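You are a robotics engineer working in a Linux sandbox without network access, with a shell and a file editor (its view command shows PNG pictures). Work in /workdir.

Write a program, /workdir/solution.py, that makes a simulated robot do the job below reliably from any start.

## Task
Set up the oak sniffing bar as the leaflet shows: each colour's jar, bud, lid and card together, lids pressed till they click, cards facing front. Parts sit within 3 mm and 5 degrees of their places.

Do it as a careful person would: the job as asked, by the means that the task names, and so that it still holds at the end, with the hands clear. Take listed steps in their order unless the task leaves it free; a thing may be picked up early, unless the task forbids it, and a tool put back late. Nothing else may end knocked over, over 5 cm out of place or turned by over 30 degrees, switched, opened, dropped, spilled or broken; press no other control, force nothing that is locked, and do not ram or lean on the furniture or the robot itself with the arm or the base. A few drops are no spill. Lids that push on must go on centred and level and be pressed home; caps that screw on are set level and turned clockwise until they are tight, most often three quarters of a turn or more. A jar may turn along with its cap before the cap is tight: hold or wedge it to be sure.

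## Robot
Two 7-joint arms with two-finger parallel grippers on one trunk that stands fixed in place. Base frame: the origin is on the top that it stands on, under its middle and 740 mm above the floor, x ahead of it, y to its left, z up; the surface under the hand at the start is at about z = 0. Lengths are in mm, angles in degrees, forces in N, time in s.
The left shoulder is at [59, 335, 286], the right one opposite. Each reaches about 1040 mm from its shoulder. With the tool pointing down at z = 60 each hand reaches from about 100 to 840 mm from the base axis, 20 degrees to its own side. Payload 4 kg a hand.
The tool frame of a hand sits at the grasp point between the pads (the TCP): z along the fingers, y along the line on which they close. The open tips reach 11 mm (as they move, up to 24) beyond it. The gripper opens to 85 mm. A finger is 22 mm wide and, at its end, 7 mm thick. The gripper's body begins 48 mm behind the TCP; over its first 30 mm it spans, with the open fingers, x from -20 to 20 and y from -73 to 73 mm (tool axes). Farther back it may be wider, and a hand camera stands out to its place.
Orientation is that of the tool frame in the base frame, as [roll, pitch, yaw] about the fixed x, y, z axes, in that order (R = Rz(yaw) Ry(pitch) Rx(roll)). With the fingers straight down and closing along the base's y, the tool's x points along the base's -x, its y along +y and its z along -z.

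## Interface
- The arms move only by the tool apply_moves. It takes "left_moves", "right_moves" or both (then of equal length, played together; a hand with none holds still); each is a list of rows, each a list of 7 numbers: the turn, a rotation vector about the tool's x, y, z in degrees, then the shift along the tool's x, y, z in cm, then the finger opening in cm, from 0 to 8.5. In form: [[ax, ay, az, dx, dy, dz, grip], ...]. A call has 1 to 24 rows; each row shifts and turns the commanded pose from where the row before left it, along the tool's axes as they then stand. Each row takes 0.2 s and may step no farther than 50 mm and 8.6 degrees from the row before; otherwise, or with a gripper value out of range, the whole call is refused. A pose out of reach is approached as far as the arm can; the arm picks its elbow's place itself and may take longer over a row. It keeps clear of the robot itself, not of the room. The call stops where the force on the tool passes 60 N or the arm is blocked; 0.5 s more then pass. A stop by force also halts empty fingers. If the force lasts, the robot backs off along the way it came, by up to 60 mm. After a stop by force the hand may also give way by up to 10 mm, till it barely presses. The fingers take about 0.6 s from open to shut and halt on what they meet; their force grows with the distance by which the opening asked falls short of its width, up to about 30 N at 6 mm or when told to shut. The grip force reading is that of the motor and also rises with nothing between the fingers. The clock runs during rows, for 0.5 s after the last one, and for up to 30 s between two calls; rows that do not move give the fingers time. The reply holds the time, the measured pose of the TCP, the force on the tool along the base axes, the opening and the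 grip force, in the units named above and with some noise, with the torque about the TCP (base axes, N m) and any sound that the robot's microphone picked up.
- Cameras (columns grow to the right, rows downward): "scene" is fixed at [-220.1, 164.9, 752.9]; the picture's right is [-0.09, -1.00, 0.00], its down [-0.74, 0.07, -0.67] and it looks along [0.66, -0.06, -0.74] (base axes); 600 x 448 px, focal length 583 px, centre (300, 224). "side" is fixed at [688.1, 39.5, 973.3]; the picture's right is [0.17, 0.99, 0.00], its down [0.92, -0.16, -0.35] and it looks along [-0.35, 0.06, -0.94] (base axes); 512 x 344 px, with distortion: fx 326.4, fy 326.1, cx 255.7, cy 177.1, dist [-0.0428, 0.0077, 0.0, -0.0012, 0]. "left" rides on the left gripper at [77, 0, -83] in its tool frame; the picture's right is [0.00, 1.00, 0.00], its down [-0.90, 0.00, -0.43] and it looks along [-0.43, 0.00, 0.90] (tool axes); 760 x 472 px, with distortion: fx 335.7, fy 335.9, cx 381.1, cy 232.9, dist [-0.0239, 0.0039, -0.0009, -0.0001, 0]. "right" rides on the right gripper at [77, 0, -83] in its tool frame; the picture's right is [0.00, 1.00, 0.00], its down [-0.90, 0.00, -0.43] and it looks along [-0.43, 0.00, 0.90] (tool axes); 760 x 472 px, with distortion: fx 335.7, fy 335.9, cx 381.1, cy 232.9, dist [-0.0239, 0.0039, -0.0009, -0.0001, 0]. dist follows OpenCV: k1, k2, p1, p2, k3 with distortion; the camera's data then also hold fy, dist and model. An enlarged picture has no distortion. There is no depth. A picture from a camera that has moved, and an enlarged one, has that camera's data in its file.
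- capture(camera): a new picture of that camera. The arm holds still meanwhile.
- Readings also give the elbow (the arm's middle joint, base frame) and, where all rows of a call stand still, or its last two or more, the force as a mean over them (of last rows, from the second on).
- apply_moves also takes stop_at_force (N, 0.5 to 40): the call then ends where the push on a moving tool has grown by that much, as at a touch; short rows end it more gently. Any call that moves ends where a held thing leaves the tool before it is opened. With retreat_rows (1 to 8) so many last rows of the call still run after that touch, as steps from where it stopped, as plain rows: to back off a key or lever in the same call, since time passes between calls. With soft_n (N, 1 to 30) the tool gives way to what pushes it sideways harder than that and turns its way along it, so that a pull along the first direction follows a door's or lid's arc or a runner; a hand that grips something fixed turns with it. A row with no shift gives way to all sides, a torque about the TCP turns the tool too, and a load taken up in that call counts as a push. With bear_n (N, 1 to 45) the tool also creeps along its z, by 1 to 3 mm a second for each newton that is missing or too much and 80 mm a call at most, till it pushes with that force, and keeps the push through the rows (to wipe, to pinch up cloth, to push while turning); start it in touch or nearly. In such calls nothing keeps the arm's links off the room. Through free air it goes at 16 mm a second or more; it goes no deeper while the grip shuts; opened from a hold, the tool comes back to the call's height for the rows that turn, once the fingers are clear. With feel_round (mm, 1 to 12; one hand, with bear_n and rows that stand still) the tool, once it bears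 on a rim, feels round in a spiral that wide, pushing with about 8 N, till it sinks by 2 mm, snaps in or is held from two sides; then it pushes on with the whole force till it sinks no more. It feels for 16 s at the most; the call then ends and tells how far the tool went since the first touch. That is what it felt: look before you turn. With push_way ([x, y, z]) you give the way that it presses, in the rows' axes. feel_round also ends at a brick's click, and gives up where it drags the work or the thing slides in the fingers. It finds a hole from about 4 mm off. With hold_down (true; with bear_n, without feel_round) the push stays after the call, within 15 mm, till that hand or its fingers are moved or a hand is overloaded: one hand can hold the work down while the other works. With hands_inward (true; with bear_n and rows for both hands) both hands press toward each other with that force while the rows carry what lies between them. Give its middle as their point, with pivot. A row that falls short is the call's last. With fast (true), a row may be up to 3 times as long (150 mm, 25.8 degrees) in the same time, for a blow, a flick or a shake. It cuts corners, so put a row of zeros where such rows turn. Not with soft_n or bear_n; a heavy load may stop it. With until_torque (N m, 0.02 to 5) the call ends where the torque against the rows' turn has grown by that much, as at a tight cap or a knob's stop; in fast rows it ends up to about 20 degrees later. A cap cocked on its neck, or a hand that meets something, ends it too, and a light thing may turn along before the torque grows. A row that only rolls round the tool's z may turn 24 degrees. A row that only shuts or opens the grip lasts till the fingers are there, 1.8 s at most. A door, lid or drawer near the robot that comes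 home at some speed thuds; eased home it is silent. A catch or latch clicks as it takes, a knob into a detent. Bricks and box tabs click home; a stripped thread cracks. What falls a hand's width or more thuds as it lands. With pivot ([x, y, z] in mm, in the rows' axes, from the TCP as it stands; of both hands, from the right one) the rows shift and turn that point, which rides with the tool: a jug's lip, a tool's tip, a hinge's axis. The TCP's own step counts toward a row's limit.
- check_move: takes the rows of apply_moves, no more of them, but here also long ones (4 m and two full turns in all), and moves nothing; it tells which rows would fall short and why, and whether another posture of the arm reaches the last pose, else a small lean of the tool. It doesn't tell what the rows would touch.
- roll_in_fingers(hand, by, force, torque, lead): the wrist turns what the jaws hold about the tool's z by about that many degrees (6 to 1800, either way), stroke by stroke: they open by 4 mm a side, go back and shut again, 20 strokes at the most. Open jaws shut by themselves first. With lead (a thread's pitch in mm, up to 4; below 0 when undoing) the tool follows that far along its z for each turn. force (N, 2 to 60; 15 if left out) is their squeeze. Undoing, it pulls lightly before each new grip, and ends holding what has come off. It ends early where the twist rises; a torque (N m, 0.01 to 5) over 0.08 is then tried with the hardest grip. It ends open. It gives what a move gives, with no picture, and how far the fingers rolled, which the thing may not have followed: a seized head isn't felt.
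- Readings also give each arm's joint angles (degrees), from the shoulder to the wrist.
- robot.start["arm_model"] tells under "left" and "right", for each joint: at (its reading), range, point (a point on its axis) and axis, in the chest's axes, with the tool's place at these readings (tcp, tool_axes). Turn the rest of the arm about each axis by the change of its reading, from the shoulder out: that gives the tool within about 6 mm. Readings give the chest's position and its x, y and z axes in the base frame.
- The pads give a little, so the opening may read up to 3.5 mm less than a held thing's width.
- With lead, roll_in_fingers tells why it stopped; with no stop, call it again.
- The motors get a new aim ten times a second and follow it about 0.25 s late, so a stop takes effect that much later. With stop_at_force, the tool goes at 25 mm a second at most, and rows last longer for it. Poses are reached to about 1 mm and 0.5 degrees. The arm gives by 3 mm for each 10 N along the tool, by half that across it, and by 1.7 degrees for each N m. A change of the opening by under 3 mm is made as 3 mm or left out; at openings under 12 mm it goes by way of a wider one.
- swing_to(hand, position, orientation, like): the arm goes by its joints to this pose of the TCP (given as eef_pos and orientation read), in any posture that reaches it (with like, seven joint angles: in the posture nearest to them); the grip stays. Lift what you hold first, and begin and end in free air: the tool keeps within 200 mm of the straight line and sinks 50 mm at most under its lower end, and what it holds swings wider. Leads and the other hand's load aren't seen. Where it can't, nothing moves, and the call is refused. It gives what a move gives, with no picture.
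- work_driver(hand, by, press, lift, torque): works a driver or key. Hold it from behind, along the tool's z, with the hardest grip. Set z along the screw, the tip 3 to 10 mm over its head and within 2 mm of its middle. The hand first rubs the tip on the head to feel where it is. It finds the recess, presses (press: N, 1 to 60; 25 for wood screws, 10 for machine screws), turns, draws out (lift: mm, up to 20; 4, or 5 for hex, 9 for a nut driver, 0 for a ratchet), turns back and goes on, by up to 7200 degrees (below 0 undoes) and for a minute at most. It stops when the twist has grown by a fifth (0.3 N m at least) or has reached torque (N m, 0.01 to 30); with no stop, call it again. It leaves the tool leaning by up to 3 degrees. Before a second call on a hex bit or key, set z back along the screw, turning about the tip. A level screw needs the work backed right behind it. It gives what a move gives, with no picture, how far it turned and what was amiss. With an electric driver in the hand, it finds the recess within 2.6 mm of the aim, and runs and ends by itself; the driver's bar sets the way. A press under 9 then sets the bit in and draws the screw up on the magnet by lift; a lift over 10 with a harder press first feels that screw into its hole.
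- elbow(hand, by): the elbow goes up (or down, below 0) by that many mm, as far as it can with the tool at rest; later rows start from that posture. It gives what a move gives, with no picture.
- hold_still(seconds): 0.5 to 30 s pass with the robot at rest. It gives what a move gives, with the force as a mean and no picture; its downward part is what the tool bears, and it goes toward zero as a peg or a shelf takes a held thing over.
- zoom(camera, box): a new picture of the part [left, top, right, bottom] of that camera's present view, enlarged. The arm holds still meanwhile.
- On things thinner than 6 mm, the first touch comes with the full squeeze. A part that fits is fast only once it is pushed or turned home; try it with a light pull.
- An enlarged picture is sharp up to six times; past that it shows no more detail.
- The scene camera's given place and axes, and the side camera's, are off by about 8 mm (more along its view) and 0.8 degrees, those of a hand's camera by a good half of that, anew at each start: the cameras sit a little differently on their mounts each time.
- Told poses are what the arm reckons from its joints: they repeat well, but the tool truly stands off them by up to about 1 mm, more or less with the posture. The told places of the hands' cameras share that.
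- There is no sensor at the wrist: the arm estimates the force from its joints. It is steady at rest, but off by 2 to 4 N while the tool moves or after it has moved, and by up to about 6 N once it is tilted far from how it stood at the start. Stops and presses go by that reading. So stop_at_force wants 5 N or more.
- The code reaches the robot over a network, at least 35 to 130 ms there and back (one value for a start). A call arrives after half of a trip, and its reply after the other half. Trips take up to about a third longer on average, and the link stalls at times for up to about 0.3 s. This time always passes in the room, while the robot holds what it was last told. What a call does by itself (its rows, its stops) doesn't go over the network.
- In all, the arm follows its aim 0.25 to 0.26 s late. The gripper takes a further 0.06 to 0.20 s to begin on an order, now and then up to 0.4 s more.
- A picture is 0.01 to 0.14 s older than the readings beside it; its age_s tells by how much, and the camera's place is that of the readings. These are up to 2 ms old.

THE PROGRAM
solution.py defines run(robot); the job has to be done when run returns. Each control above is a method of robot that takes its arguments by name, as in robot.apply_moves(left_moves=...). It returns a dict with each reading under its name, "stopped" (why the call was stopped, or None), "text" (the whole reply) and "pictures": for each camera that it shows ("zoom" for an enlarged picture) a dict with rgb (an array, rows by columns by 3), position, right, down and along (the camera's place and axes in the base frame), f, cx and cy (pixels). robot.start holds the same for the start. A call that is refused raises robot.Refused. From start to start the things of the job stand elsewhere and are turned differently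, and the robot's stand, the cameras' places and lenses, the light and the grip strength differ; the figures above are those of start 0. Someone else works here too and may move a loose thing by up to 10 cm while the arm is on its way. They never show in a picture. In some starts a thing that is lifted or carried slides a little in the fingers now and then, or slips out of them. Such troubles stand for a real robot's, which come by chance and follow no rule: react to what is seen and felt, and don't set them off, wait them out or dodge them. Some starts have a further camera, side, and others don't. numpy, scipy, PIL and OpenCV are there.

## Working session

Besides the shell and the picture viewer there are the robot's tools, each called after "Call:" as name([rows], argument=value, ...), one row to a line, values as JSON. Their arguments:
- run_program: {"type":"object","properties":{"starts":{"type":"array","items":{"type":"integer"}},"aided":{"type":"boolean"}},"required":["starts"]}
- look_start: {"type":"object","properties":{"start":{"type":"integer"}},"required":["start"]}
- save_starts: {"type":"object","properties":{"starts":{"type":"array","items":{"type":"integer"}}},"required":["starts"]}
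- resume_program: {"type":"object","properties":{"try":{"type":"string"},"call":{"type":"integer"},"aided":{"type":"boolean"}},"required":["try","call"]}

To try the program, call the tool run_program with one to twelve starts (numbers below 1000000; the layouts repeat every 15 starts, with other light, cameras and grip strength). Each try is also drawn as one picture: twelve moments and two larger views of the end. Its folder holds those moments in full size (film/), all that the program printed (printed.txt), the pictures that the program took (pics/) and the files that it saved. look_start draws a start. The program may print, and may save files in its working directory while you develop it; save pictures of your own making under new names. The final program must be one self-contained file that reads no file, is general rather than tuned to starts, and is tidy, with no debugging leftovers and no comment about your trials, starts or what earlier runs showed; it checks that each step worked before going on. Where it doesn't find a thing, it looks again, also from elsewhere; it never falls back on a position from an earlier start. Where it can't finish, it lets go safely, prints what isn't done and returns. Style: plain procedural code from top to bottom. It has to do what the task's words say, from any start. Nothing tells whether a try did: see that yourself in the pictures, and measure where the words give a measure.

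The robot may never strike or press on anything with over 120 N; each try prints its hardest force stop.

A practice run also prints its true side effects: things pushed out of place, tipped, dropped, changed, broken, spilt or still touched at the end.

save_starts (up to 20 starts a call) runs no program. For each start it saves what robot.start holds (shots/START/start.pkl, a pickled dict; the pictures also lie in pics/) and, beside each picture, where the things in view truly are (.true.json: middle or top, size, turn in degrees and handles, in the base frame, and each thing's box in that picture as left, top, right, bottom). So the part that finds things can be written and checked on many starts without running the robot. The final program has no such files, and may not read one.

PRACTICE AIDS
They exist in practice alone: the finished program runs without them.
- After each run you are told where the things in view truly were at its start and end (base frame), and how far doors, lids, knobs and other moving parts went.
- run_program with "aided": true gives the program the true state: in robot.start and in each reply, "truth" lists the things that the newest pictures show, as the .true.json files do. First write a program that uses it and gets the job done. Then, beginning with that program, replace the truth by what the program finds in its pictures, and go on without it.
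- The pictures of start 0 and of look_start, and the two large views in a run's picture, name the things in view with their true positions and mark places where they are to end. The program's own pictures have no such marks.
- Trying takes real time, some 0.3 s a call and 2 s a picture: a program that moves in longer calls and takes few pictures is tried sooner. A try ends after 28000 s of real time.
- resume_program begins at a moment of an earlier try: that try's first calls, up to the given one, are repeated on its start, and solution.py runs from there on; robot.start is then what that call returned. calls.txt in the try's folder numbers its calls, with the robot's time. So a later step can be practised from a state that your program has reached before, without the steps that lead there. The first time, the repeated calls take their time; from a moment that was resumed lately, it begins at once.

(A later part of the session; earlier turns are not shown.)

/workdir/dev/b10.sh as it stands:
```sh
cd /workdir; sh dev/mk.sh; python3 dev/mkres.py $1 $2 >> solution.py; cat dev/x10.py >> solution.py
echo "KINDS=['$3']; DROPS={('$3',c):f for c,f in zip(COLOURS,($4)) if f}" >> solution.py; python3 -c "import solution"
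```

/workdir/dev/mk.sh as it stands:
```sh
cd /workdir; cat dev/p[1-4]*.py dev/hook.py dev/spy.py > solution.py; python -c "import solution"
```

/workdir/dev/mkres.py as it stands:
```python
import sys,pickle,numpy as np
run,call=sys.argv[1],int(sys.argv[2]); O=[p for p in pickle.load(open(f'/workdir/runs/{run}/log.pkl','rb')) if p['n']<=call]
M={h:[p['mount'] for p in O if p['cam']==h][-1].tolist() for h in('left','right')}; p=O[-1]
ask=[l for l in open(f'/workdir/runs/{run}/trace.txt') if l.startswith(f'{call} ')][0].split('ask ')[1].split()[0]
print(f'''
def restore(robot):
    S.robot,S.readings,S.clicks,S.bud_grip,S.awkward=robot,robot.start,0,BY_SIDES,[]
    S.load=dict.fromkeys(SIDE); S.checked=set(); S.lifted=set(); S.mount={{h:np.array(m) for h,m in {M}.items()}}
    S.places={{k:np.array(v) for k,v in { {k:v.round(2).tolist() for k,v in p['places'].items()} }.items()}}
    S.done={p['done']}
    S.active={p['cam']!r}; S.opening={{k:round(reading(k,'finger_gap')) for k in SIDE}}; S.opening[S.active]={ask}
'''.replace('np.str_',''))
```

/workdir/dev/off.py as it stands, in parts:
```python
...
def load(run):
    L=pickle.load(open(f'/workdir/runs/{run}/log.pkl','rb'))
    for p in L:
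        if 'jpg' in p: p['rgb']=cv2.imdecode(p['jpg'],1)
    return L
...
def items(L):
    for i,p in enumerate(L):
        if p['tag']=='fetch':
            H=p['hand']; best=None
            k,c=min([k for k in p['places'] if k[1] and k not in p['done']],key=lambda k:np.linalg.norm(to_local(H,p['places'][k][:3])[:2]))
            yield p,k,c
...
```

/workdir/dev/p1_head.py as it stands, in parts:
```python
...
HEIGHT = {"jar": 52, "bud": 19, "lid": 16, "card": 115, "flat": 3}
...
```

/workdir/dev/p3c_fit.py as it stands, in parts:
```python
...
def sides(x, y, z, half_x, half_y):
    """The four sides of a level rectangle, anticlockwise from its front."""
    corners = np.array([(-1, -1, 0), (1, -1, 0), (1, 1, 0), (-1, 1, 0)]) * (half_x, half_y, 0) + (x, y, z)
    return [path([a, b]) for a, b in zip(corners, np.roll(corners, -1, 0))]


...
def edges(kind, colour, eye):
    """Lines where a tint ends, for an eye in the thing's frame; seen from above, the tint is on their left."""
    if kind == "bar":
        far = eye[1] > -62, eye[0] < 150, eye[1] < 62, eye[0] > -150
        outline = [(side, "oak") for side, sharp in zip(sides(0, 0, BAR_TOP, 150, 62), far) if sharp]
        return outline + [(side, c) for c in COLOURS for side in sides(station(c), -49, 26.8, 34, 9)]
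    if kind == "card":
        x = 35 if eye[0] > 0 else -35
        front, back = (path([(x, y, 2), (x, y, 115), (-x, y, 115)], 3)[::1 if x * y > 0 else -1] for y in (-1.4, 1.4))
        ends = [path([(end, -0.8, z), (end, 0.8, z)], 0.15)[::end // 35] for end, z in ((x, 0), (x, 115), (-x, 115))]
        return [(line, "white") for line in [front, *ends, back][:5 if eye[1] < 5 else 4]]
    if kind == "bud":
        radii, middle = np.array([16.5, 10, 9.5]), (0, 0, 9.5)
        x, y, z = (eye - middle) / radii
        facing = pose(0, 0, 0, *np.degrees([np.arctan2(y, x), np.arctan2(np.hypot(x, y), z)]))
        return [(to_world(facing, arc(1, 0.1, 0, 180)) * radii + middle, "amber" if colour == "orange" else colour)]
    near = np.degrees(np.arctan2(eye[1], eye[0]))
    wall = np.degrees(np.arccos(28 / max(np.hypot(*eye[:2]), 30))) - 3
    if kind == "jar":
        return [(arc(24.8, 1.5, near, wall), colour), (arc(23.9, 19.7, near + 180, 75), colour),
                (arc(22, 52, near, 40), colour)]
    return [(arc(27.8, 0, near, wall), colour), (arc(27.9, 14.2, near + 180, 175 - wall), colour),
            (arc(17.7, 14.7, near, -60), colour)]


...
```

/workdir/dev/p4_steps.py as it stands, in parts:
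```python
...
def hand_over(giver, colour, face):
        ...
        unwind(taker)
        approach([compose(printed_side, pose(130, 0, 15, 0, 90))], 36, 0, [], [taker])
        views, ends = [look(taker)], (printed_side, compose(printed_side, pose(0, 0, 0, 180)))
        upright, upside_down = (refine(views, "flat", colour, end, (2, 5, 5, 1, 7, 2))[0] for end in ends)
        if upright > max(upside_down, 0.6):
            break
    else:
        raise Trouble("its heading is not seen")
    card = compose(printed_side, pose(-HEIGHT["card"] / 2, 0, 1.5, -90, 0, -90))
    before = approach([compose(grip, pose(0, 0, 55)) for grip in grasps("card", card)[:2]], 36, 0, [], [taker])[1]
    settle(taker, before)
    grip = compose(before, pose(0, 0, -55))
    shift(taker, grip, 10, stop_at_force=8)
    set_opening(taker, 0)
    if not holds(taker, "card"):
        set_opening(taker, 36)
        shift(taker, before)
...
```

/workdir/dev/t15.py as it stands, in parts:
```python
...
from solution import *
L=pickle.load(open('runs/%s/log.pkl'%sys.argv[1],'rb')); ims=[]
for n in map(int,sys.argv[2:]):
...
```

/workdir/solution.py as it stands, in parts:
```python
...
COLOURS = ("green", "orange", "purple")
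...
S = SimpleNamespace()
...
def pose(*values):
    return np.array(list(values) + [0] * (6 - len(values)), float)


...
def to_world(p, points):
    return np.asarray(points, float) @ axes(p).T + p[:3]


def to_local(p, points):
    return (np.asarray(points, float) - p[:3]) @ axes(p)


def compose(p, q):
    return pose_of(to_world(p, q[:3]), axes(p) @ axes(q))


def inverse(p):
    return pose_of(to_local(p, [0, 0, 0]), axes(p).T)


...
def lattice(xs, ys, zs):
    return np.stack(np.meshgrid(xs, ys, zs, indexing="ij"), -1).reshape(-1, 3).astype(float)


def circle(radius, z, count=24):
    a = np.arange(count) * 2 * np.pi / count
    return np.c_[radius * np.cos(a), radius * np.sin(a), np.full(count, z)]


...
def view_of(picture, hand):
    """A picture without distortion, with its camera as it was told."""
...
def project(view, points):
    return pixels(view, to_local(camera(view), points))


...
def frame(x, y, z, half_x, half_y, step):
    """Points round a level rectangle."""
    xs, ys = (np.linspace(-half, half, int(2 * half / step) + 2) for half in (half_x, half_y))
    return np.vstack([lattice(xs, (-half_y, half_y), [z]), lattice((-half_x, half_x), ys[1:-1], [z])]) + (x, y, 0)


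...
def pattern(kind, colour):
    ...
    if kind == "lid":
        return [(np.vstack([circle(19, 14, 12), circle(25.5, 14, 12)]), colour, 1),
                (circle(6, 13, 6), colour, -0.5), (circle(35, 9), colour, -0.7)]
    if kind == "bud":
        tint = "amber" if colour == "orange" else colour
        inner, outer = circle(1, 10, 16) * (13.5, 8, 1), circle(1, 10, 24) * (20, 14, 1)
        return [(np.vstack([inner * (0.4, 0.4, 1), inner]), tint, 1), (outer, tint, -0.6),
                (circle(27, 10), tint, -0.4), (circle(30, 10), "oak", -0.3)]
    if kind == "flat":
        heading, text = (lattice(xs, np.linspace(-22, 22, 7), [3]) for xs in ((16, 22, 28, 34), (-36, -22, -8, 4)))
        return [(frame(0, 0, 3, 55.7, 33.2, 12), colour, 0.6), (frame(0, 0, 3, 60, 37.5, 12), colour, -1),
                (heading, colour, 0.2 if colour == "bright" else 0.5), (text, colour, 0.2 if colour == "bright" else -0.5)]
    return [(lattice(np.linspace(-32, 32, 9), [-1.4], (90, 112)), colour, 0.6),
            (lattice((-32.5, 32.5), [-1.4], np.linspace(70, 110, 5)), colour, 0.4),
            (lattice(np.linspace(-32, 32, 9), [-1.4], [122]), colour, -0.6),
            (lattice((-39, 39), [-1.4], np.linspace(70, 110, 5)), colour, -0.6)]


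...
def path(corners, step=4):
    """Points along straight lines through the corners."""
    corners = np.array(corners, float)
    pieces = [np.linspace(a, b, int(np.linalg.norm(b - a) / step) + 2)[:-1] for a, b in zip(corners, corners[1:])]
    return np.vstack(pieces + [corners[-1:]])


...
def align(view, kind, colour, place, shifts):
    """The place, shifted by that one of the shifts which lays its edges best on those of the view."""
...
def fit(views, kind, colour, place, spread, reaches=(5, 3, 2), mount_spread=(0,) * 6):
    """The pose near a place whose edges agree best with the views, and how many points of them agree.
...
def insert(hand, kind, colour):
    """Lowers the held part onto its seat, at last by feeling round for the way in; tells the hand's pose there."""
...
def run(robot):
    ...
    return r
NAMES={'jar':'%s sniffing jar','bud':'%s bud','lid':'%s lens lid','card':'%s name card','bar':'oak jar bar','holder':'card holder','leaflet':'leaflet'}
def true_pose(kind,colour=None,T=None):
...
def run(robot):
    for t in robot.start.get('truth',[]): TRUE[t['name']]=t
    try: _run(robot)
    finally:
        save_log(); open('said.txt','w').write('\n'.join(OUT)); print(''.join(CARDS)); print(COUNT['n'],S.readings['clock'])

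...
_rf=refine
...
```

View /workdir/dev/m1.png

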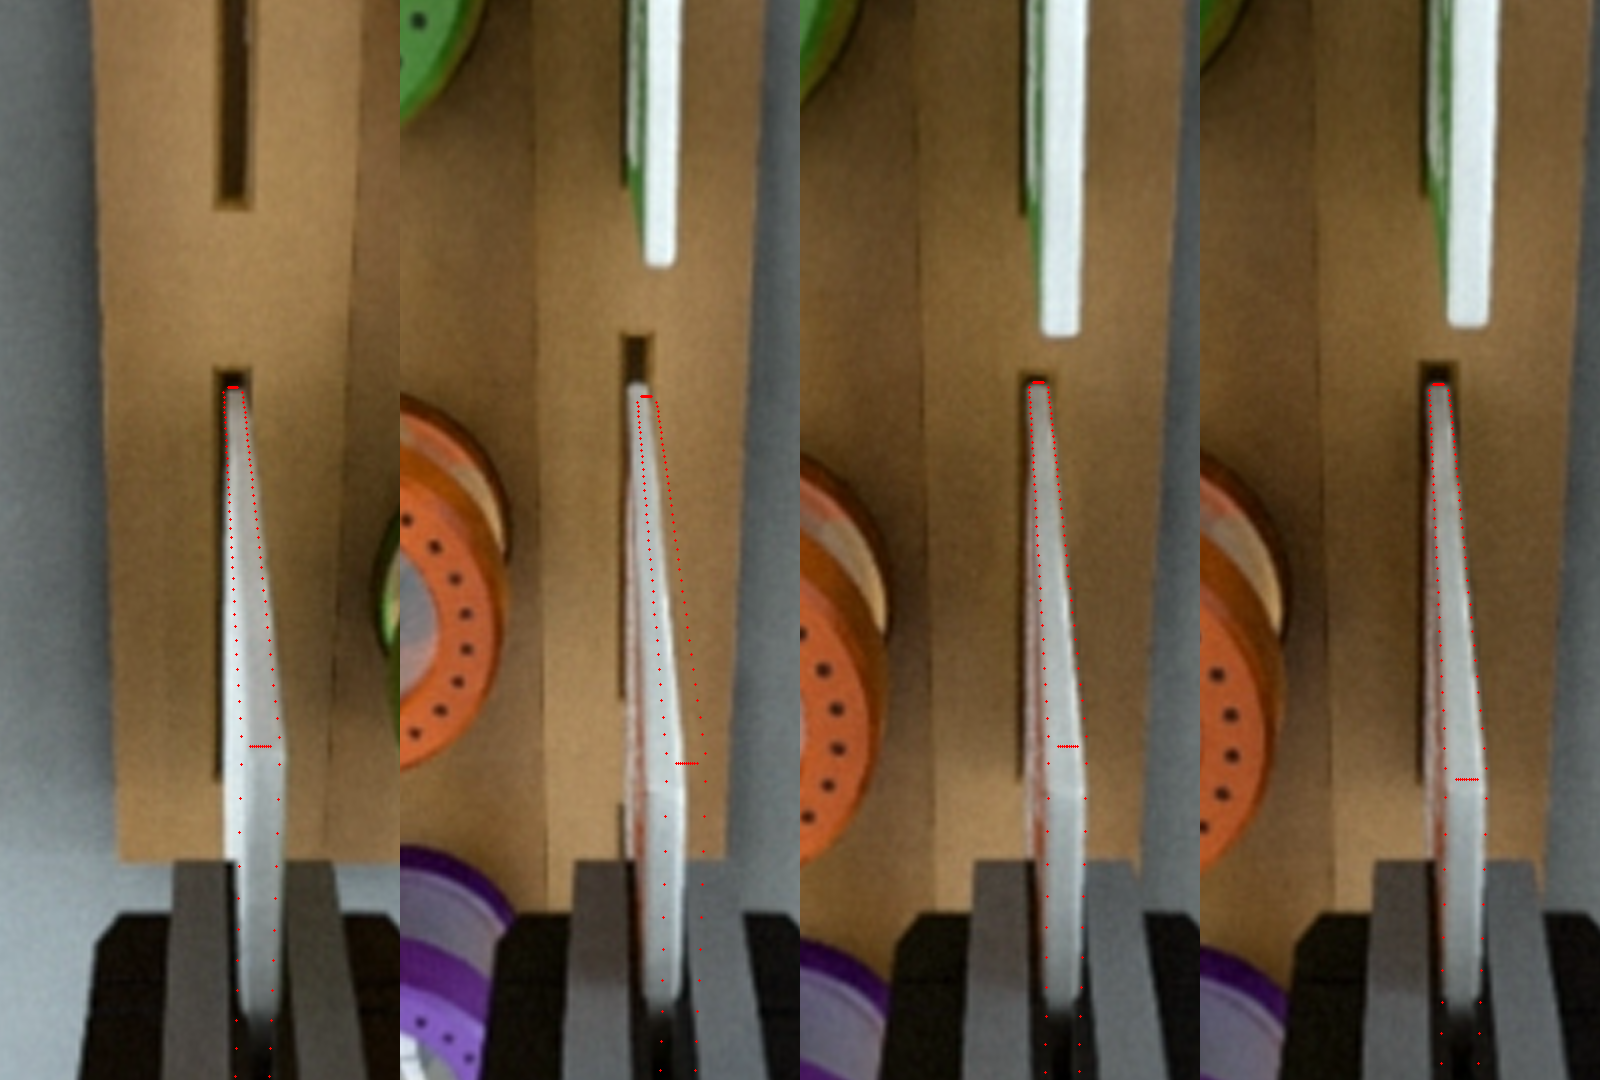

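```bash
cd /workdir; grep -h "blocked.*card" runs/07[2-5]*/printed.txt | wc -l; cat > dev/t16.py <<'E'
import sys,pickle,glob; sys.path.insert(0,'/workdir')
import numpy as np, cv2
from multiprocessing import Pool
import solution as s
from solution import *
def one(run):
    out=[]; L=pickle.load(open(run+'/log.pkl','rb')); first=None; last=-99
    for q in L:
        if not(q.get('load') and q['load'][0]=='card' and q['tag']=='aim'):
            first=None; continue
        p=dict(q); p['rgb']=cv2.imdecode(p['jpg'],1)
        S.mount={p['cam']:p['mount']}; v=view_of(p,p['cam'])
        if first is None: first=p['load'][1]
        place=compose(p['hand'],first); mid=to_world(place,(0,0,57.5))
        c=min(COLOURS,key=lambda c:np.linalg.norm(np.subtract(p['truth'][c+' name card']['centre'],mid))); t=p['truth'][c+' name card']['centre']
        row=[]
        for var in range(4):
            pl=place
            if var in(1,3): pl=align(v,'card',c,pl,lattice([0],np.arange(-3,3.1,.25),[0]))
            sp=(2,.5,1.5,.5,.5,.5) if var<2 else (2,1.5,1.5,.5,.5,.5) if var==2 else (2,.5,1.5,.5,.5,.5)
            r,a=fit([v],'card',c,pl,sp,(16,8,4,3,2) if var<3 else (8,4,3,2))
            row.append([*(to_local(r,t)-(0,0,57.5)),a])
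        row.append([*(to_local(place,t)-(0,0,57.5)),0])
        out.append((run[5:],p['n'],p['cam'][0],np.array(row)))
    return out
runs=sorted(glob.glob('runs/07[25]_*'))+['runs/080_start51','runs/082_start51']
R=sum(Pool(8).map(one,runs),[]); pickle.dump(R,open('dev/t16.pkl','wb'))
np.set_printoptions(precision=1,suppress=True,linewidth=220)
A=np.array([r[3] for r in R if r[0]<'08'])
print(len(A)); print('rms',np.sqrt((A[...,:3]**2).mean(0))); print('max',np.abs(A[...,:3]).max(0)); print('min agree',A[...,3].min(0))
for r in R:
    if r[0]>'08' : print(*r[:3],*r[3])
E
nproc; time python3 dev/t16.py
```

```text
0
2
111
rms [[0.6 0.5 1.2]
 [0.6 0.6 1.4]
 [0.6 0.6 1.2]
 [0.8 0.6 1.9]
 [0.8 0.4 1.7]]
max [[1.4 1.4 3.7]
 [1.4 1.4 5.9]
 [1.4 1.4 3.7]
 [2.4 1.4 6.7]
 [2.5 1.4 6.4]]
min agree [101. 102. 102. 102.   0.]
080_start51 319 l [  3.    0.9  -0.6 106. ] [  2.8   1.   -0.5 101. ] [  2.8   1.   -0.5 105. ] [ 1.2  0.7  4.  91. ] [-0.9 -0.5  8.   0. ]
080_start51 321 l [  2.7   0.9  -1.1 107. ] [  2.7   0.9  -1.1 107. ] [  2.7   0.9  -1.1 108. ] [-1.5  0.6  4.7 93. ] [-1.8 -0.5  7.6  0. ]
080_start51 323 l [ -0.5   0.6   1.5 115. ] [ -0.4   0.7   1.4 116. ] [ -0.4   0.7   1.4 116. ] [ -1.2   0.5   5.1 101. ] [-1.1 -0.4  7.8  0. ]
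080_start51 329 l [  0.2   1.5   1.3 121. ] [  0.2   1.5   1.3 122. ] [  0.2   1.5   1.3 122. ] [ -1.4   1.4   5.6 110. ] [-1.1  0.3  8.5  0. ]
080_start51 335 l [ -0.4   1.3   0.9 123. ] [ -0.5   1.3   0.9 123. ] [ -0.4   1.3   0.9 123. ] [ -1.9   1.2   4.9 106. ] [-1.2 -0.2  7.9  0. ]
080_start51 343 l [ -0.3   0.9   1.  122. ] [ -0.3   0.9   1.  122. ] [ -0.3   0.9   1.  123. ] [ -1.7   0.7   4.8 109. ] [-1.2 -0.3  8.1  0. ]
080_start51 349 l [  0.7   0.9  -0.3 124. ] [  0.7   0.9  -0.3 123. ] [  0.7   0.9  -0.3 122. ] [ -0.8   0.7   4.  111. ] [-1.4 -0.2  7.4  0. ]
080_start51 355 l [  1.1   1.3   0.  114. ] [  1.    1.4   0.1 113. ] [  1.    1.4   0.1 112. ] [-0.7  1.2  4.8 99. ] [-1.7 -0.1  7.6  0. ]
080_start51 358 l [  0.6   1.    0.9 110. ] [  0.5   1.1   0.9 111. ] [  0.5   1.1   0.9 111. ] [-0.9  0.9  4.9 99. ] [-1.2 -0.4  8.3  0. ]
080_start51 364 l [  1.5   1.6   0.5 115. ] [  1.5   1.7   0.6 115. ] [  1.5   1.7   0.6 115. ] [ -0.1   1.5   4.9 100. ] [-1.5  0.4  8.   0. ]
080_start51 368 l [  0.7   0.8   0.3 122. ] [  0.7   0.8   0.3 124. ] [  0.7   0.8   0.3 123. ] [-0.2  0.5  7.1 95. ] [-1.9 -0.3  8.3  0. ]
080_start51 370 l [  0.1   0.9   0.1 111. ] [  0.1   0.9   0.1 109. ] [  0.1   0.9   0.1 109. ] [-1.9  0.6  5.9 86. ] [-2.1 -0.3  7.9  0. ]
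080_start51 374 l [  1.7   1.5   0.2 117. ] [  1.6   1.6   0.2 114. ] [  1.6   1.6   0.2 114. ] [ 1.   1.3  6.2 88. ] [-1.4  0.2  8.   0. ]
080_start51 380 l [  1.3   1.6   0.1 122. ] [ -2.6   1.3   2.7 132. ] [  1.3   1.6   0.2 124. ] [-0.9  1.3  5.8 90. ] [-1.7  0.2  8.3  0. ]
080_start51 382 l [-0.9  1.2  6.  85. ] [  1.6   1.6   0.5 119. ] [-0.8  1.2  6.  86. ] [-0.8  1.2  6.  83. ] [-1.6  0.4  8.4  0. ]
080_start51 384 l [ -0.4   0.9   1.5 130. ] [ -0.4   0.9   1.5 131. ] [ -0.4   0.9   1.5 130. ] [ -0.9   0.7   6.8 100. ] [-1.7 -0.4  8.4  0. ]
080_start51 386 l [ -0.6   0.6   1.  127. ] [ -0.6   0.7   1.  127. ] [ -0.6   0.7   1.  127. ] [-0.2  0.5  6.  90. ] [-2.1 -0.4  7.9  0. ]
082_start51 125 l [ -1.1   0.5   1.  100. ] [-1.1  0.5  1.  99. ] [ -1.1   0.5   1.  100. ] [-1.1  0.5  1.  99. ] [-0.6 -0.3 -1.4  0. ]
082_start51 127 l [ -0.3   0.5   0.5 100. ] [ -0.3   0.5   0.5 100. ] [ -0.3   0.5   0.5 100. ] [ -0.3   0.5   0.5 100. ] [-0.1 -0.6 -2.   0. ]
082_start51 291 l [  2.3   0.8  -0.3 112. ] [  2.3   0.8  -0.3 112. ] [  2.3   0.8  -0.3 111. ] [  2.3   0.8  -0.3 112. ] [ 1.8 -0.5 -3.7  0. ]
082_start51 297 l [  3.3   1.1  -7.6 102. ] [  3.3   1.2  -7.5 103. ] [  3.2   1.2  -7.5 104. ] [  3.2   1.2  -7.5 105. ] [ 1.5 -0.6 -4.1  0. ]
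082_start51 300 l [  4.1   1.6  -8.7 107. ] [  4.1   1.7  -8.6 107. ] [  4.1   1.7  -8.6 107. ] [  4.1   1.7  -8.6 107. ] [ 2.  -0.2 -4.3  0. ]
082_start51 303 l [  3.2   1.9  -8.7 105. ] [  3.2   2.   -8.7 103. ] [  3.2   2.   -8.7 103. ] [  3.2   2.   -8.7 104. ] [ 0.9  0.1 -3.6  0. ]
082_start51 308 l [  4.2   1.6  -9.3 114. ] [  4.2   1.6  -9.3 118. ] [  4.2   1.6  -9.3 117. ] [  4.2   1.6  -9.3 116. ] [ 1.4 -0.2 -3.7  0. ]
082_start51 310 l [  4.    1.7  -8.8 107. ] [  4.    1.7  -8.8 109. ] [  4.    1.8  -8.8 110. ] [  3.9   1.7  -8.8 108. ] [-0.1 -0.2 -3.3  0. ]
082_start51 314 l [  3.2   1.4  -8.3 118. ] [  3.2   1.5  -8.3 119. ] [  3.2   1.5  -8.3 119. ] [  1.3   1.3  -7.4 113. ] [-0.  -0.6 -4.2  0. ]
082_start51 319 l [-1.   0.7 -3.7 83. ] [ 1.6  1.1 -5.5 98. ] [ 1.5  1.1 -5.5 98. ] [ 1.5  1.1 -5.4 98. ] [-0.9 -0.6 -4.   0. ]
082_start51 327 l [-3.2  1.1 -5.4 94. ] [-2.6  1.5 -5.9 94. ] [-2.6  1.5 -5.9 94. ] [-2.5  1.5 -5.9 93. ] [-2.6  0.4 -3.7  0. ]
082_start51 330 l [-3.5  1.1 -4.8 86. ] [-3.   1.2 -5.1 84. ] [-3.3  1.1 -4.9 86. ] [-3.   1.1 -5.1 84. ] [-2.3  0.2 -3.6  0. ]
082_start51 334 l [ -1.6   1.1  -6.8 106. ] [ -1.4   1.2  -7.  108. ] [ -1.4   1.2  -7.  108. ] [ -1.4   1.2  -7.  109. ] [-2.1 -0.4 -3.2  0. ]
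082_start51 336 l [-4.3  0.9 -6.7 89. ] [-3.5  1.  -7.3 93. ] [-3.9  1.  -7.  89. ] [-3.6  1.  -7.2 93. ] [-2.8 -0.3 -3.8  0. ]
082_start51 339 l [ -0.2   1.7  -8.8 109. ] [  0.    1.8  -8.9 106. ] [ -0.    1.8  -8.9 105. ] [  0.    1.8  -8.9 106. ] [-2.9  0.1 -3.2  0. ]
082_start51 344 l [-6.4  0.7 -3.2 89. ] [-6.1  0.8 -3.4 89. ] [-6.4  0.7 -3.2 90. ] [-6.2  0.8 -3.3 91. ] [-4.2 -0.1 -3.2  0. ]
082_start51 347 l [-6.5  0.7 -4.7 85. ] [-5.5  1.1 -5.3 87. ] [-6.1  0.8 -4.9 86. ] [-5.5  1.1 -5.3 86. ] [-4.5 -0.3 -3.2  0. ]
082_start51 351 l [-3.   1.8 -8.9 97. ] [-3.   1.9 -8.8 94. ] [-3.   1.8 -8.9 98. ] [-1.4  1.8 -6.4 97. ] [-4.7  1.1 -2.8  0. ]
082_start51 354 l [-2.4  1.  -8.8 85. ] [-2.4  1.  -8.8 86. ] [-2.3  0.9 -8.9 85. ] [-2.3  1.  -8.9 86. ] [-5.   0.3 -2.6  0. ]
082_start51 357 l [-1.6  1.1 -9.  89. ] [-1.8  1.2 -8.9 88. ] [-1.6  1.1 -9.1 89. ] [-1.5  1.2 -9.1 89. ] [-4.3  0.3 -2.6  0. ]
082_start51 598 l [ -0.7   0.6   0.7 104. ] [ -0.7   0.6   0.7 102. ] [ -0.7   0.6   0.7 102. ] [ -0.7   0.6   0.7 102. ] [-1.  -0.8 -2.1  0. ]
082_start51 600 l [ -0.5   0.2   0.6 101. ] [ -0.5   0.2   0.6 100. ] [ -0.5   0.2   0.6 101. ] [ -0.5   0.2   0.6 101. ] [-0.5 -1.  -1.5  0. ]
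real	0m34.332s
user	0m57.758s
sys	0m1.280s
```

```bash
cd /workdir; cat > dev/t17.py <<'E'
import sys,pickle,glob; sys.path.insert(0,'/workdir')
import numpy as np, cv2
import solution as s
from solution import *
ims=[]
for run,ns in(('080_start51',[(106,'green',1),(306,'orange',0)]),('082_start51',[(113,'green',1),(278,'orange',0),(586,'purple',1)])):
    L=pickle.load(open(f'runs/{run}/log.pkl','rb'))
    for n,c,up in ns:
        p=dict([q for q in L if q['n']==n][0]); p['rgb']=cv2.imdecode(p['jpg'],1)
        S.mount={p['cam']:p['mount']}; v=view_of(p,p['cam'])
        m=pose(380,0,380,90,-45); ps=m if up else compose(m,pose(0,0,3,0,0,180))
        sc,pl=s._rf([v],'flat',c,ps,(2,5,5,4,7,4)); t=p['truth'][c+' name card']
        print(n,c,round(sc,2),compose(inverse(ps),pl).round(1),'true',to_local(ps,t['centre']).round(1),t['yaw'],t['tilt'],{k:t[k] for k in t if k not in('name','centre','yaw','tilt','box','foot_top_z')})
        im=cv2.undistort(p['rgb'],v.lens,np.array(p['dist']))[...,::-1].copy()
        for u in project(v,to_world(ps,frame(0,0,3,57.5,35,5))): cv2.circle(im,tuple(u.round().astype(int).tolist()),1,(0,0,255),-1)
        ims.append(im[:,230:530])
        q=[q for q in L if q['n']<n and q['tag']=='reach_for'][-1]; t=q['truth'][c+' name card']; print('   on table: true yaw',t['yaw'],t['centre'],'hand',q['hand'].round(1))
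cv2.imwrite('dev/m1.png',np.hstack(ims))
E
python3 dev/t17.py
```

```text
106 green 1.02 [-1.1  2.5  0.6 -1.6 -2.   0.9] true [0.7 1.  2.1] 0.0 43 {'size': [70.0, 3.0, 115.0]}
   on table: true yaw -56.0 [220.0, 111.0, 2.0] hand [ 204.9   99.6   35.7 -145.7   -2.1    1.4]
306 orange 0.99 [-9.2 -4.1 -8.9 -1.5  0.9 -0.5] true [-0.  -3.  -2.7] -180.0 45 {'size': [70.0, 3.0, 115.0]}
   on table: true yaw -55.0 [139.0, 20.0, 2.0] hand [ 156.    30.8   31.6 -144.6   -0.2    0.9]
113 green 1.0 [-4.7  0.7 -2.3  0.7 -8.5 -0.5] true [-0.7  0.  -0.7] 0.0 37 {'size': [70.0, 3.0, 115.0]}
   on table: true yaw -163.0 [151.0, -22.0, 2.0] hand [159.  -45.   33.9 -73.1  12.   -0.1]
278 orange 0.99 [-15.6  -2.7  -8.8  -3.3   1.9   1.7] true [-4.9 -2.  -1.9] -176.0 44 {'size': [70.0, 3.0, 115.0]}
   on table: true yaw -57.0 [144.0, 24.0, 2.0] hand [ 145.5   23.5   33.5 -147.    -9.4   -2.2]
586 purple 0.98 [-5.5  1.8 -0.2  0.  -0.4 -0.1] true [-1.4 -0.   1.4] 0.0 45 {'size': [70.0, 3.0, 115.0]}
   on table: true yaw -173.0 [392.0, -335.0, 10.0] hand [ 394.8 -336.9   42.4  -83.3    0.6    0.3]
```

View /workdir/dev/m1.png

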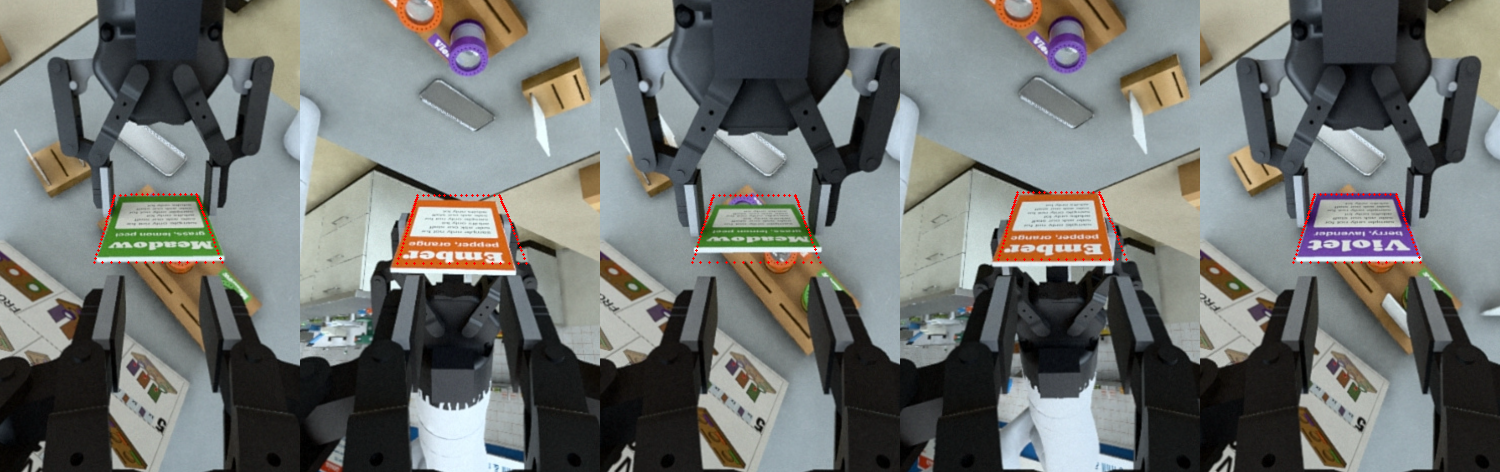

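```bash
cd /workdir; python3 - <<'E'
def sub(f,a,b):
    s=open(f).read(); assert s.count(a)==1,(f,a,s.count(a)); open(f,'w').write(s.replace(a,b))
sub('dev/p3c_fit.py','''    if kind == "card":
        x = 35''','''    if kind == "flat":
        return [(side, colour) for side in sides(0, 0, 3, 57.5, 35)]
    if kind == "card":
        x = 35''')
s=open('dev/t17.py').read()
s=s.replace("        im=cv2.und","""        for st in (ps,pl):
            f,a=fit([v],'flat',c,st,(4,3,3,3,6,2),(14,8,4,3,2)); print('     fit',compose(inverse(ps),f).round(1),a,'true in fit',to_local(f,t['centre']).round(1))
        ps=f
        im=cv2.und""")
s=s.replace("print('   on table","""p=dict(q); p['rgb']=cv2.imdecode(p['jpg'],1); S.mount={p['cam']:p['mount']}; v=view_of(p,p['cam']); face=c if up else 'bright'; st=p['places']['flat',face]; f,a=fit([v],'flat',face,st,(2,2,0,2,0,0),(8,4,3,2)); r=s._rf([v],'flat',face,st,(2,2,0,1,0,0))[1]; print('   spot',r.round(1),'fit',f.round(1),a); print('   on table""")
open('dev/t17.py','w').write(s)
E
sh dev/mk.sh; cat dev/x10.py >> solution.py; python3 dev/t17.py
```

```text
106 green 1.02 [-1.1  2.5  0.6 -1.6 -2.   0.9] true [0.7 1.  2.1] 0.0 43 {'size': [70.0, 3.0, 115.0]}
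     fit [-3.   2.2 -0.  -1.  -2.1  0.9] 94 true in fit [ 3.8 -1.1  2. ]
     fit [-3.   2.1 -0.  -1.  -2.1  0.9] 94 true in fit [ 3.8 -1.1  2. ]
   spot [221.3 110.4  -0.5  33.9   2.   -1.2] fit [220.8 108.5  -0.4  34.3   2.   -1.2] 43
   on table: true yaw -56.0 [220.0, 111.0, 2.0] hand [ 204.9   99.6   35.7 -145.7   -2.1    1.4]
306 orange 0.99 [-9.2 -4.1 -8.9 -1.5  0.9 -0.5] true [-0.  -3.  -2.7] -180.0 45 {'size': [70.0, 3.0, 115.0]}
     fit [-4.  -3.9 -6.  -1.1  0.1 -0.8] 94 true in fit [4.  1.  3.3]
     fit [-4.1 -3.9 -6.  -1.1  0.1 -0.8] 94 true in fit [4.1 1.  3.4]
   spot [138.4  19.   -3.7 214.9   0.    0.9] fit [ 140.4   19.    -3.7 -145.4    0.     0.9] 72
   on table: true yaw -55.0 [139.0, 20.0, 2.0] hand [ 156.    30.8   31.6 -144.6   -0.2    0.9]
113 green 1.0 [-4.7  0.7 -2.3  0.7 -8.5 -0.5] true [-0.7  0.  -0.7] 0.0 37 {'size': [70.0, 3.0, 115.0]}
     fit [-6.1  0.9 -2.5  0.3 -8.3 -0.2] 94 true in fit [ 5.6 -0.9  1. ]
     fit [-6.1  0.9 -2.5  0.3 -8.2 -0.2] 94 true in fit [ 5.6 -0.9  1. ]
   spot [152.4 -23.1  -1.6 286.9   2.    0. ] fit [153.3 -23.   -1.6 -73.8   2.    0. ] 42
   on table: true yaw -163.0 [151.0, -22.0, 2.0] hand [159.  -45.   33.9 -73.1  12.   -0.1]
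278 orange 0.99 [-15.6  -2.7  -8.8  -3.3   1.9   1.7] true [-4.9 -2.  -1.9] -176.0 44 {'size': [70.0, 3.0, 115.0]}
     fit [-8.  -2.6 -5.  -3.   0.9  1.8] 94 true in fit [2.9 0.9 3.1]
     fit [-8.1 -2.6 -5.1 -3.   0.9  1.8] 94 true in fit [3.1 0.9 3.1]
   spot [142.5  22.6  -4.1 212.9   0.4  -1.8] fit [ 144.7   23.    -4.1 -147.3    0.4   -1.8] 44
   on table: true yaw -57.0 [144.0, 24.0, 2.0] hand [ 145.5   23.5   33.5 -147.    -9.4   -2.2]
586 purple 0.98 [-5.5  1.8 -0.2  0.  -0.4 -0.1] true [-1.4 -0.   1.4] 0.0 45 {'size': [70.0, 3.0, 115.0]}
     fit [-6.1  1.1 -0.4 -0.  -0.5  0.1] 94 true in fit [ 4.7 -1.1  1.7]
     fit [-6.1  1.1 -0.4 -0.  -0.5  0.1] 94 true in fit [ 4.7 -1.1  1.7]
   spot [ 394.2 -336.7    7.7  277.3    0.6    0.3] fit [ 394.8 -336.     7.8  -82.9    0.6    0.3] 47
   on table: true yaw -173.0 [392.0, -335.0, 10.0] hand [ 394.8 -336.9   42.4  -83.3    0.6    0.3]
```

```bash
cd /workdir; for hs in "57, 34.5" "56.5, 34" "57, 34"; do sed -i -E "s/sides\(0, 0, 3, [0-9., ]+\)\]/sides(0, 0, 3, $hs)]/" dev/p3c_fit.py; sh dev/mk.sh; cat dev/x10.py >> solution.py; echo $hs; python3 dev/t17.py | grep "true in" | awk 'NR%2'; done
```

```text
57, 34.5
     fit [-0.   2.1  1.2 -1.  -2.2  0.9] 94 true in fit [ 0.8 -1.1  0.9]
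     fit [-1.1 -4.  -4.6 -1.1 -0.  -0.8] 94 true in fit [1.  0.9 2. ]
     fit [-3.1  0.8 -1.1  0.2 -8.3 -0.2] 94 true in fit [ 2.4 -0.8  0.1]
     fit [-4.9 -2.7 -3.7 -3.   0.8  1.8] 94 true in fit [-0.1  0.7  1.7]
     fit [-3.1  1.1  0.9 -0.  -0.6  0.1] 94 true in fit [ 1.7 -1.1  0.5]
56.5, 34
     fit [ 3.   2.   2.5 -1.  -2.3  0.9] 94 true in fit [-2.2 -1.  -0.3]
     fit [ 1.9 -4.  -3.3 -1.1 -0.1 -0.8] 94 true in fit [-1.9  0.9  0.6]
     fit [-0.   0.8  0.2  0.2 -8.4 -0.2] 94 true in fit [-0.8 -0.8 -0.8]
     fit [-1.9 -2.7 -2.3 -3.   0.7  1.8] 94 true in fit [-3.1  0.5  0.3]
     fit [-0.1  1.   2.2 -0.1 -0.8  0.1] 94 true in fit [-1.3 -1.  -0.8]
57, 34
     fit [ 2.7  2.   2.5 -1.  -2.5  0.9] 94 true in fit [-2.  -1.  -0.3]
     fit [ 1.6 -4.  -3.3 -1.1 -0.3 -0.8] 94 true in fit [-1.6  0.9  0.7]
     fit [-0.2  0.8  0.1  0.2 -8.5 -0.2] 94 true in fit [-0.6 -0.8 -0.8]
     fit [-2.1 -2.7 -2.4 -3.   0.5  1.8] 94 true in fit [-2.9  0.5  0.4]
     fit [-0.3  1.   2.2 -0.1 -0.9  0.1] 94 true in fit [-1.1 -1.  -0.7]
```

```bash
cd /workdir; sed -i -E "s/sides\(0, 0, 3, [0-9., ]+\)\]/sides(0, 0, 3, 56.8, 34.25)]/" dev/p3c_fit.py; python3 - <<'E'
def sub(f,a,b):
    s=open(f).read(); assert s.count(a)==1,(f,a,s.count(a)); open(f,'w').write(s.replace(a,b))
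sub('dev/p4_steps.py','''    card = compose(printed_side, pose(-HEIGHT''','''    place = fit(views, "flat", colour, printed_side, (3, 3, 3, 3, 6, 2), (14, 8, 4, 3, 2))[0]
    card = compose(place, pose(-HEIGHT''')
E
python3 - <<'E'
import pickle,numpy as np
L=pickle.load(open('/workdir/runs/075_start53/log.pkl','rb')); p=[q for q in L if q['n']<=405][-1]
for n,t in p['truth'].items(): print(n,t['centre'],t['yaw'])
E
```

```text
oak jar bar [292.0, -77.0, 14.0] -37.0
green sniffing jar [211.0, -26.0, 41.0] -103.0
green bud [209.0, -25.0, 45.0] 142.0
green name card [525.0, -196.0, 63.0] -51.0
orange sniffing jar [287.0, -83.0, 41.0] -99.0
orange bud [287.0, -84.0, 45.0] 143.0
orange name card [554.0, -172.0, 63.0] -51.0
purple sniffing jar [364.0, -141.0, 41.0] 75.0
purple bud [364.0, -140.0, 45.0] 143.0
purple name card [495.0, -219.0, 63.0] -51.0
green lens lid [211.0, -26.0, 69.0] -90.0
orange lens lid [287.0, -83.0, 69.0] -60.0
purple lens lid [364.0, -141.0, 70.0] 101.0
leaflet [520.0, 172.0, 133.0] -51.0
card holder [524.0, -196.0, 13.0] -51.0
sample tray [356.0, -353.0, 4.0] -48.0
```

```bash
cd /workdir; sh dev/b10.sh 075_start53 405 card "(200,160,160,-8),(250,-260,160,8),(150,-180,160,-8)"
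```

```text
(no output)
```

Call:
resume_program(try="075_start53", call=405, aided=true)

```text
start 53: the program ran to its end; ended at 1113 s after 355 calls; force stops 0; side effects: none; picture: runs/083_start53/film.png
truly, at the start (base frame, mm): oak jar bar middle [292.0, -77.0, 14.0], turned -37.0 degrees; green sniffing jar middle [2.0, 148.0, 26.0], turned -65.0 degrees; green bud middle [388.0, -388.0, 14.0], turned 32.0 degrees; green name card middle [525.0, -196.0, 63.0], turned -51.0 degrees; orange sniffing jar middle [144.0, 124.0, 26.0], turned -32.0 degrees; orange bud middle [324.0, -317.0, 14.0], turned 46.0 degrees; orange name card middle [554.0, -172.0, 63.0], turned -51.0 degrees; purple sniffing jar middle [37.0, -88.0, 26.0], turned -38.0 degrees; purple bud middle [356.0, -353.0, 14.0], turned 60.0 degrees; purple name card middle [495.0, -219.0, 63.0], turned -51.0 degrees; green lens lid middle [234.0, 192.0, 8.0], turned -53.0 degrees; orange lens lid middle [64.0, 91.0, 8.0], turned -52.0 degrees; purple lens lid middle [75.0, 203.0, 8.0], turned -27.0 degrees; leaflet middle [520.0, 172.0, 133.0], turned -51.0 degrees; card holder middle [524.0, -196.0, 13.0], turned -51.0 degrees; sample tray middle [356.0, -353.0, 4.0], turned -48.0 degrees
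truly, at the end (base frame, mm): oak jar bar middle [292.0, -77.0, 14.0], turned -37.0 degrees; green sniffing jar middle [211.0, -26.0, 41.0], turned -103.0 degrees; green bud middle [209.0, -25.0, 45.0], turned 142.0 degrees; green name card middle [241.0, 15.0, 73.0], turned -37.0 degrees; orange sniffing jar middle [287.0, -83.0, 41.0], turned -99.0 degrees; orange bud middle [287.0, -84.0, 45.0], turned 143.0 degrees; orange name card middle [201.0, -321.0, 2.0], turned -8.0 degrees; purple sniffing jar middle [364.0, -141.0, 41.0], turned 75.0 degrees; purple bud middle [364.0, -140.0, 45.0], turned 143.0 degrees; purple name card middle [395.0, -100.0, 73.0], turned -37.0 degrees; green lens lid middle [211.0, -26.0, 69.0], turned -90.0 degrees; orange lens lid middle [287.0, -83.0, 69.0], turned -60.0 degrees; purple lens lid middle [364.0, -141.0, 69.0], turned 101.0 degrees; card holder middle [523.0, -197.0, 13.0], turned -51.0 degrees; sample tray middle [356.0, -353.0, 4.0], turned -48.0 degrees; leaflet middle [520.0, 172.0, 133.0], turned -51.0 degrees
  heard 11 thud
DROP green 14 [275.0, 169.0, 2.0] -80.0 90 [0.0, 3.0] bar [-162.  186.    2.]
TROUBLE 14 set_up card green dropped
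  refine find 46 green 3 1.06 [-0.  1.  3.] [ 1. -0.] t 90
  refine find 57 bright 3 0.44 [-225.  -45.  -37.] [2. 3.] t 90
  unwind 78 set_up right
  MOVED 83 green name card by 428 z382 t43
  refine <gen 83 green 1 0.90 [-4. -1.  2.] [-49.  -0.] t 43
  refine <gen 83 green 1 0.75 [-18.   0.   0.] [46. -5.] t 43
  MOVED 99 green name card by 290 z128 t0
  MOVED 105 green name card by 35 z93 t0
  MOVED 113 green name card by 20 z73 t1
DROP orange 136 [218.0, -321.0, 2.0] -7.0 90 [0.0, 3.0] bar [  88. -239.    2.]
TROUBLE 136 set_up card orange dropped
  refine find 174 bright 3 1.00 [-1.  0.  6.] [0. 3.] t 90
TROUBLE 187 set_up card orange the fingers met something
  refine find 220 bright 3 1.00 [-1.  0.  5.] [ 0. -2.] t 90
TROUBLE 232 set_up card orange the grip missed
  MOVED 237 orange name card by 17 z2 t90
DROP purple 253 [34.0, -135.0, 2.0] -104.0 90 [0.0, 3.0] bar [-171. -202.    2.]
TROUBLE 253 set_up card purple dropped
  refine find 288 bright 3 0.99 [-161. -190.   20.] [-1.  3.] t 90
  unwind 288 look_down left
  refine find 301 bright 3 1.00 [ 0. -1.  4.] [-1.  1.] t 90
  unwind 313 set_up right
  MOVED 318 purple name card by 532 z382 t46
  refine <gen 318 purple 1 1.03 [ 4. -0.  4.] [-44. 179.] t 46
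  refine <gen 318 purple 1 0.80 [-24.  -2.  -7.] [  32. -177.] t 46
  MOVED 331 purple name card by 273 z130 t0
  MOVED 337 purple name card by 37 z93 t0
  MOVED 351 purple name card by 20 z73 t1
[('green', True, '-0,1,0 y0 t1'), ('orange', False, '74,-292,-70 y29 t90'), ('purple', True, '0,2,0 y0 t1')]
g3 p2 
355 1112.5
```

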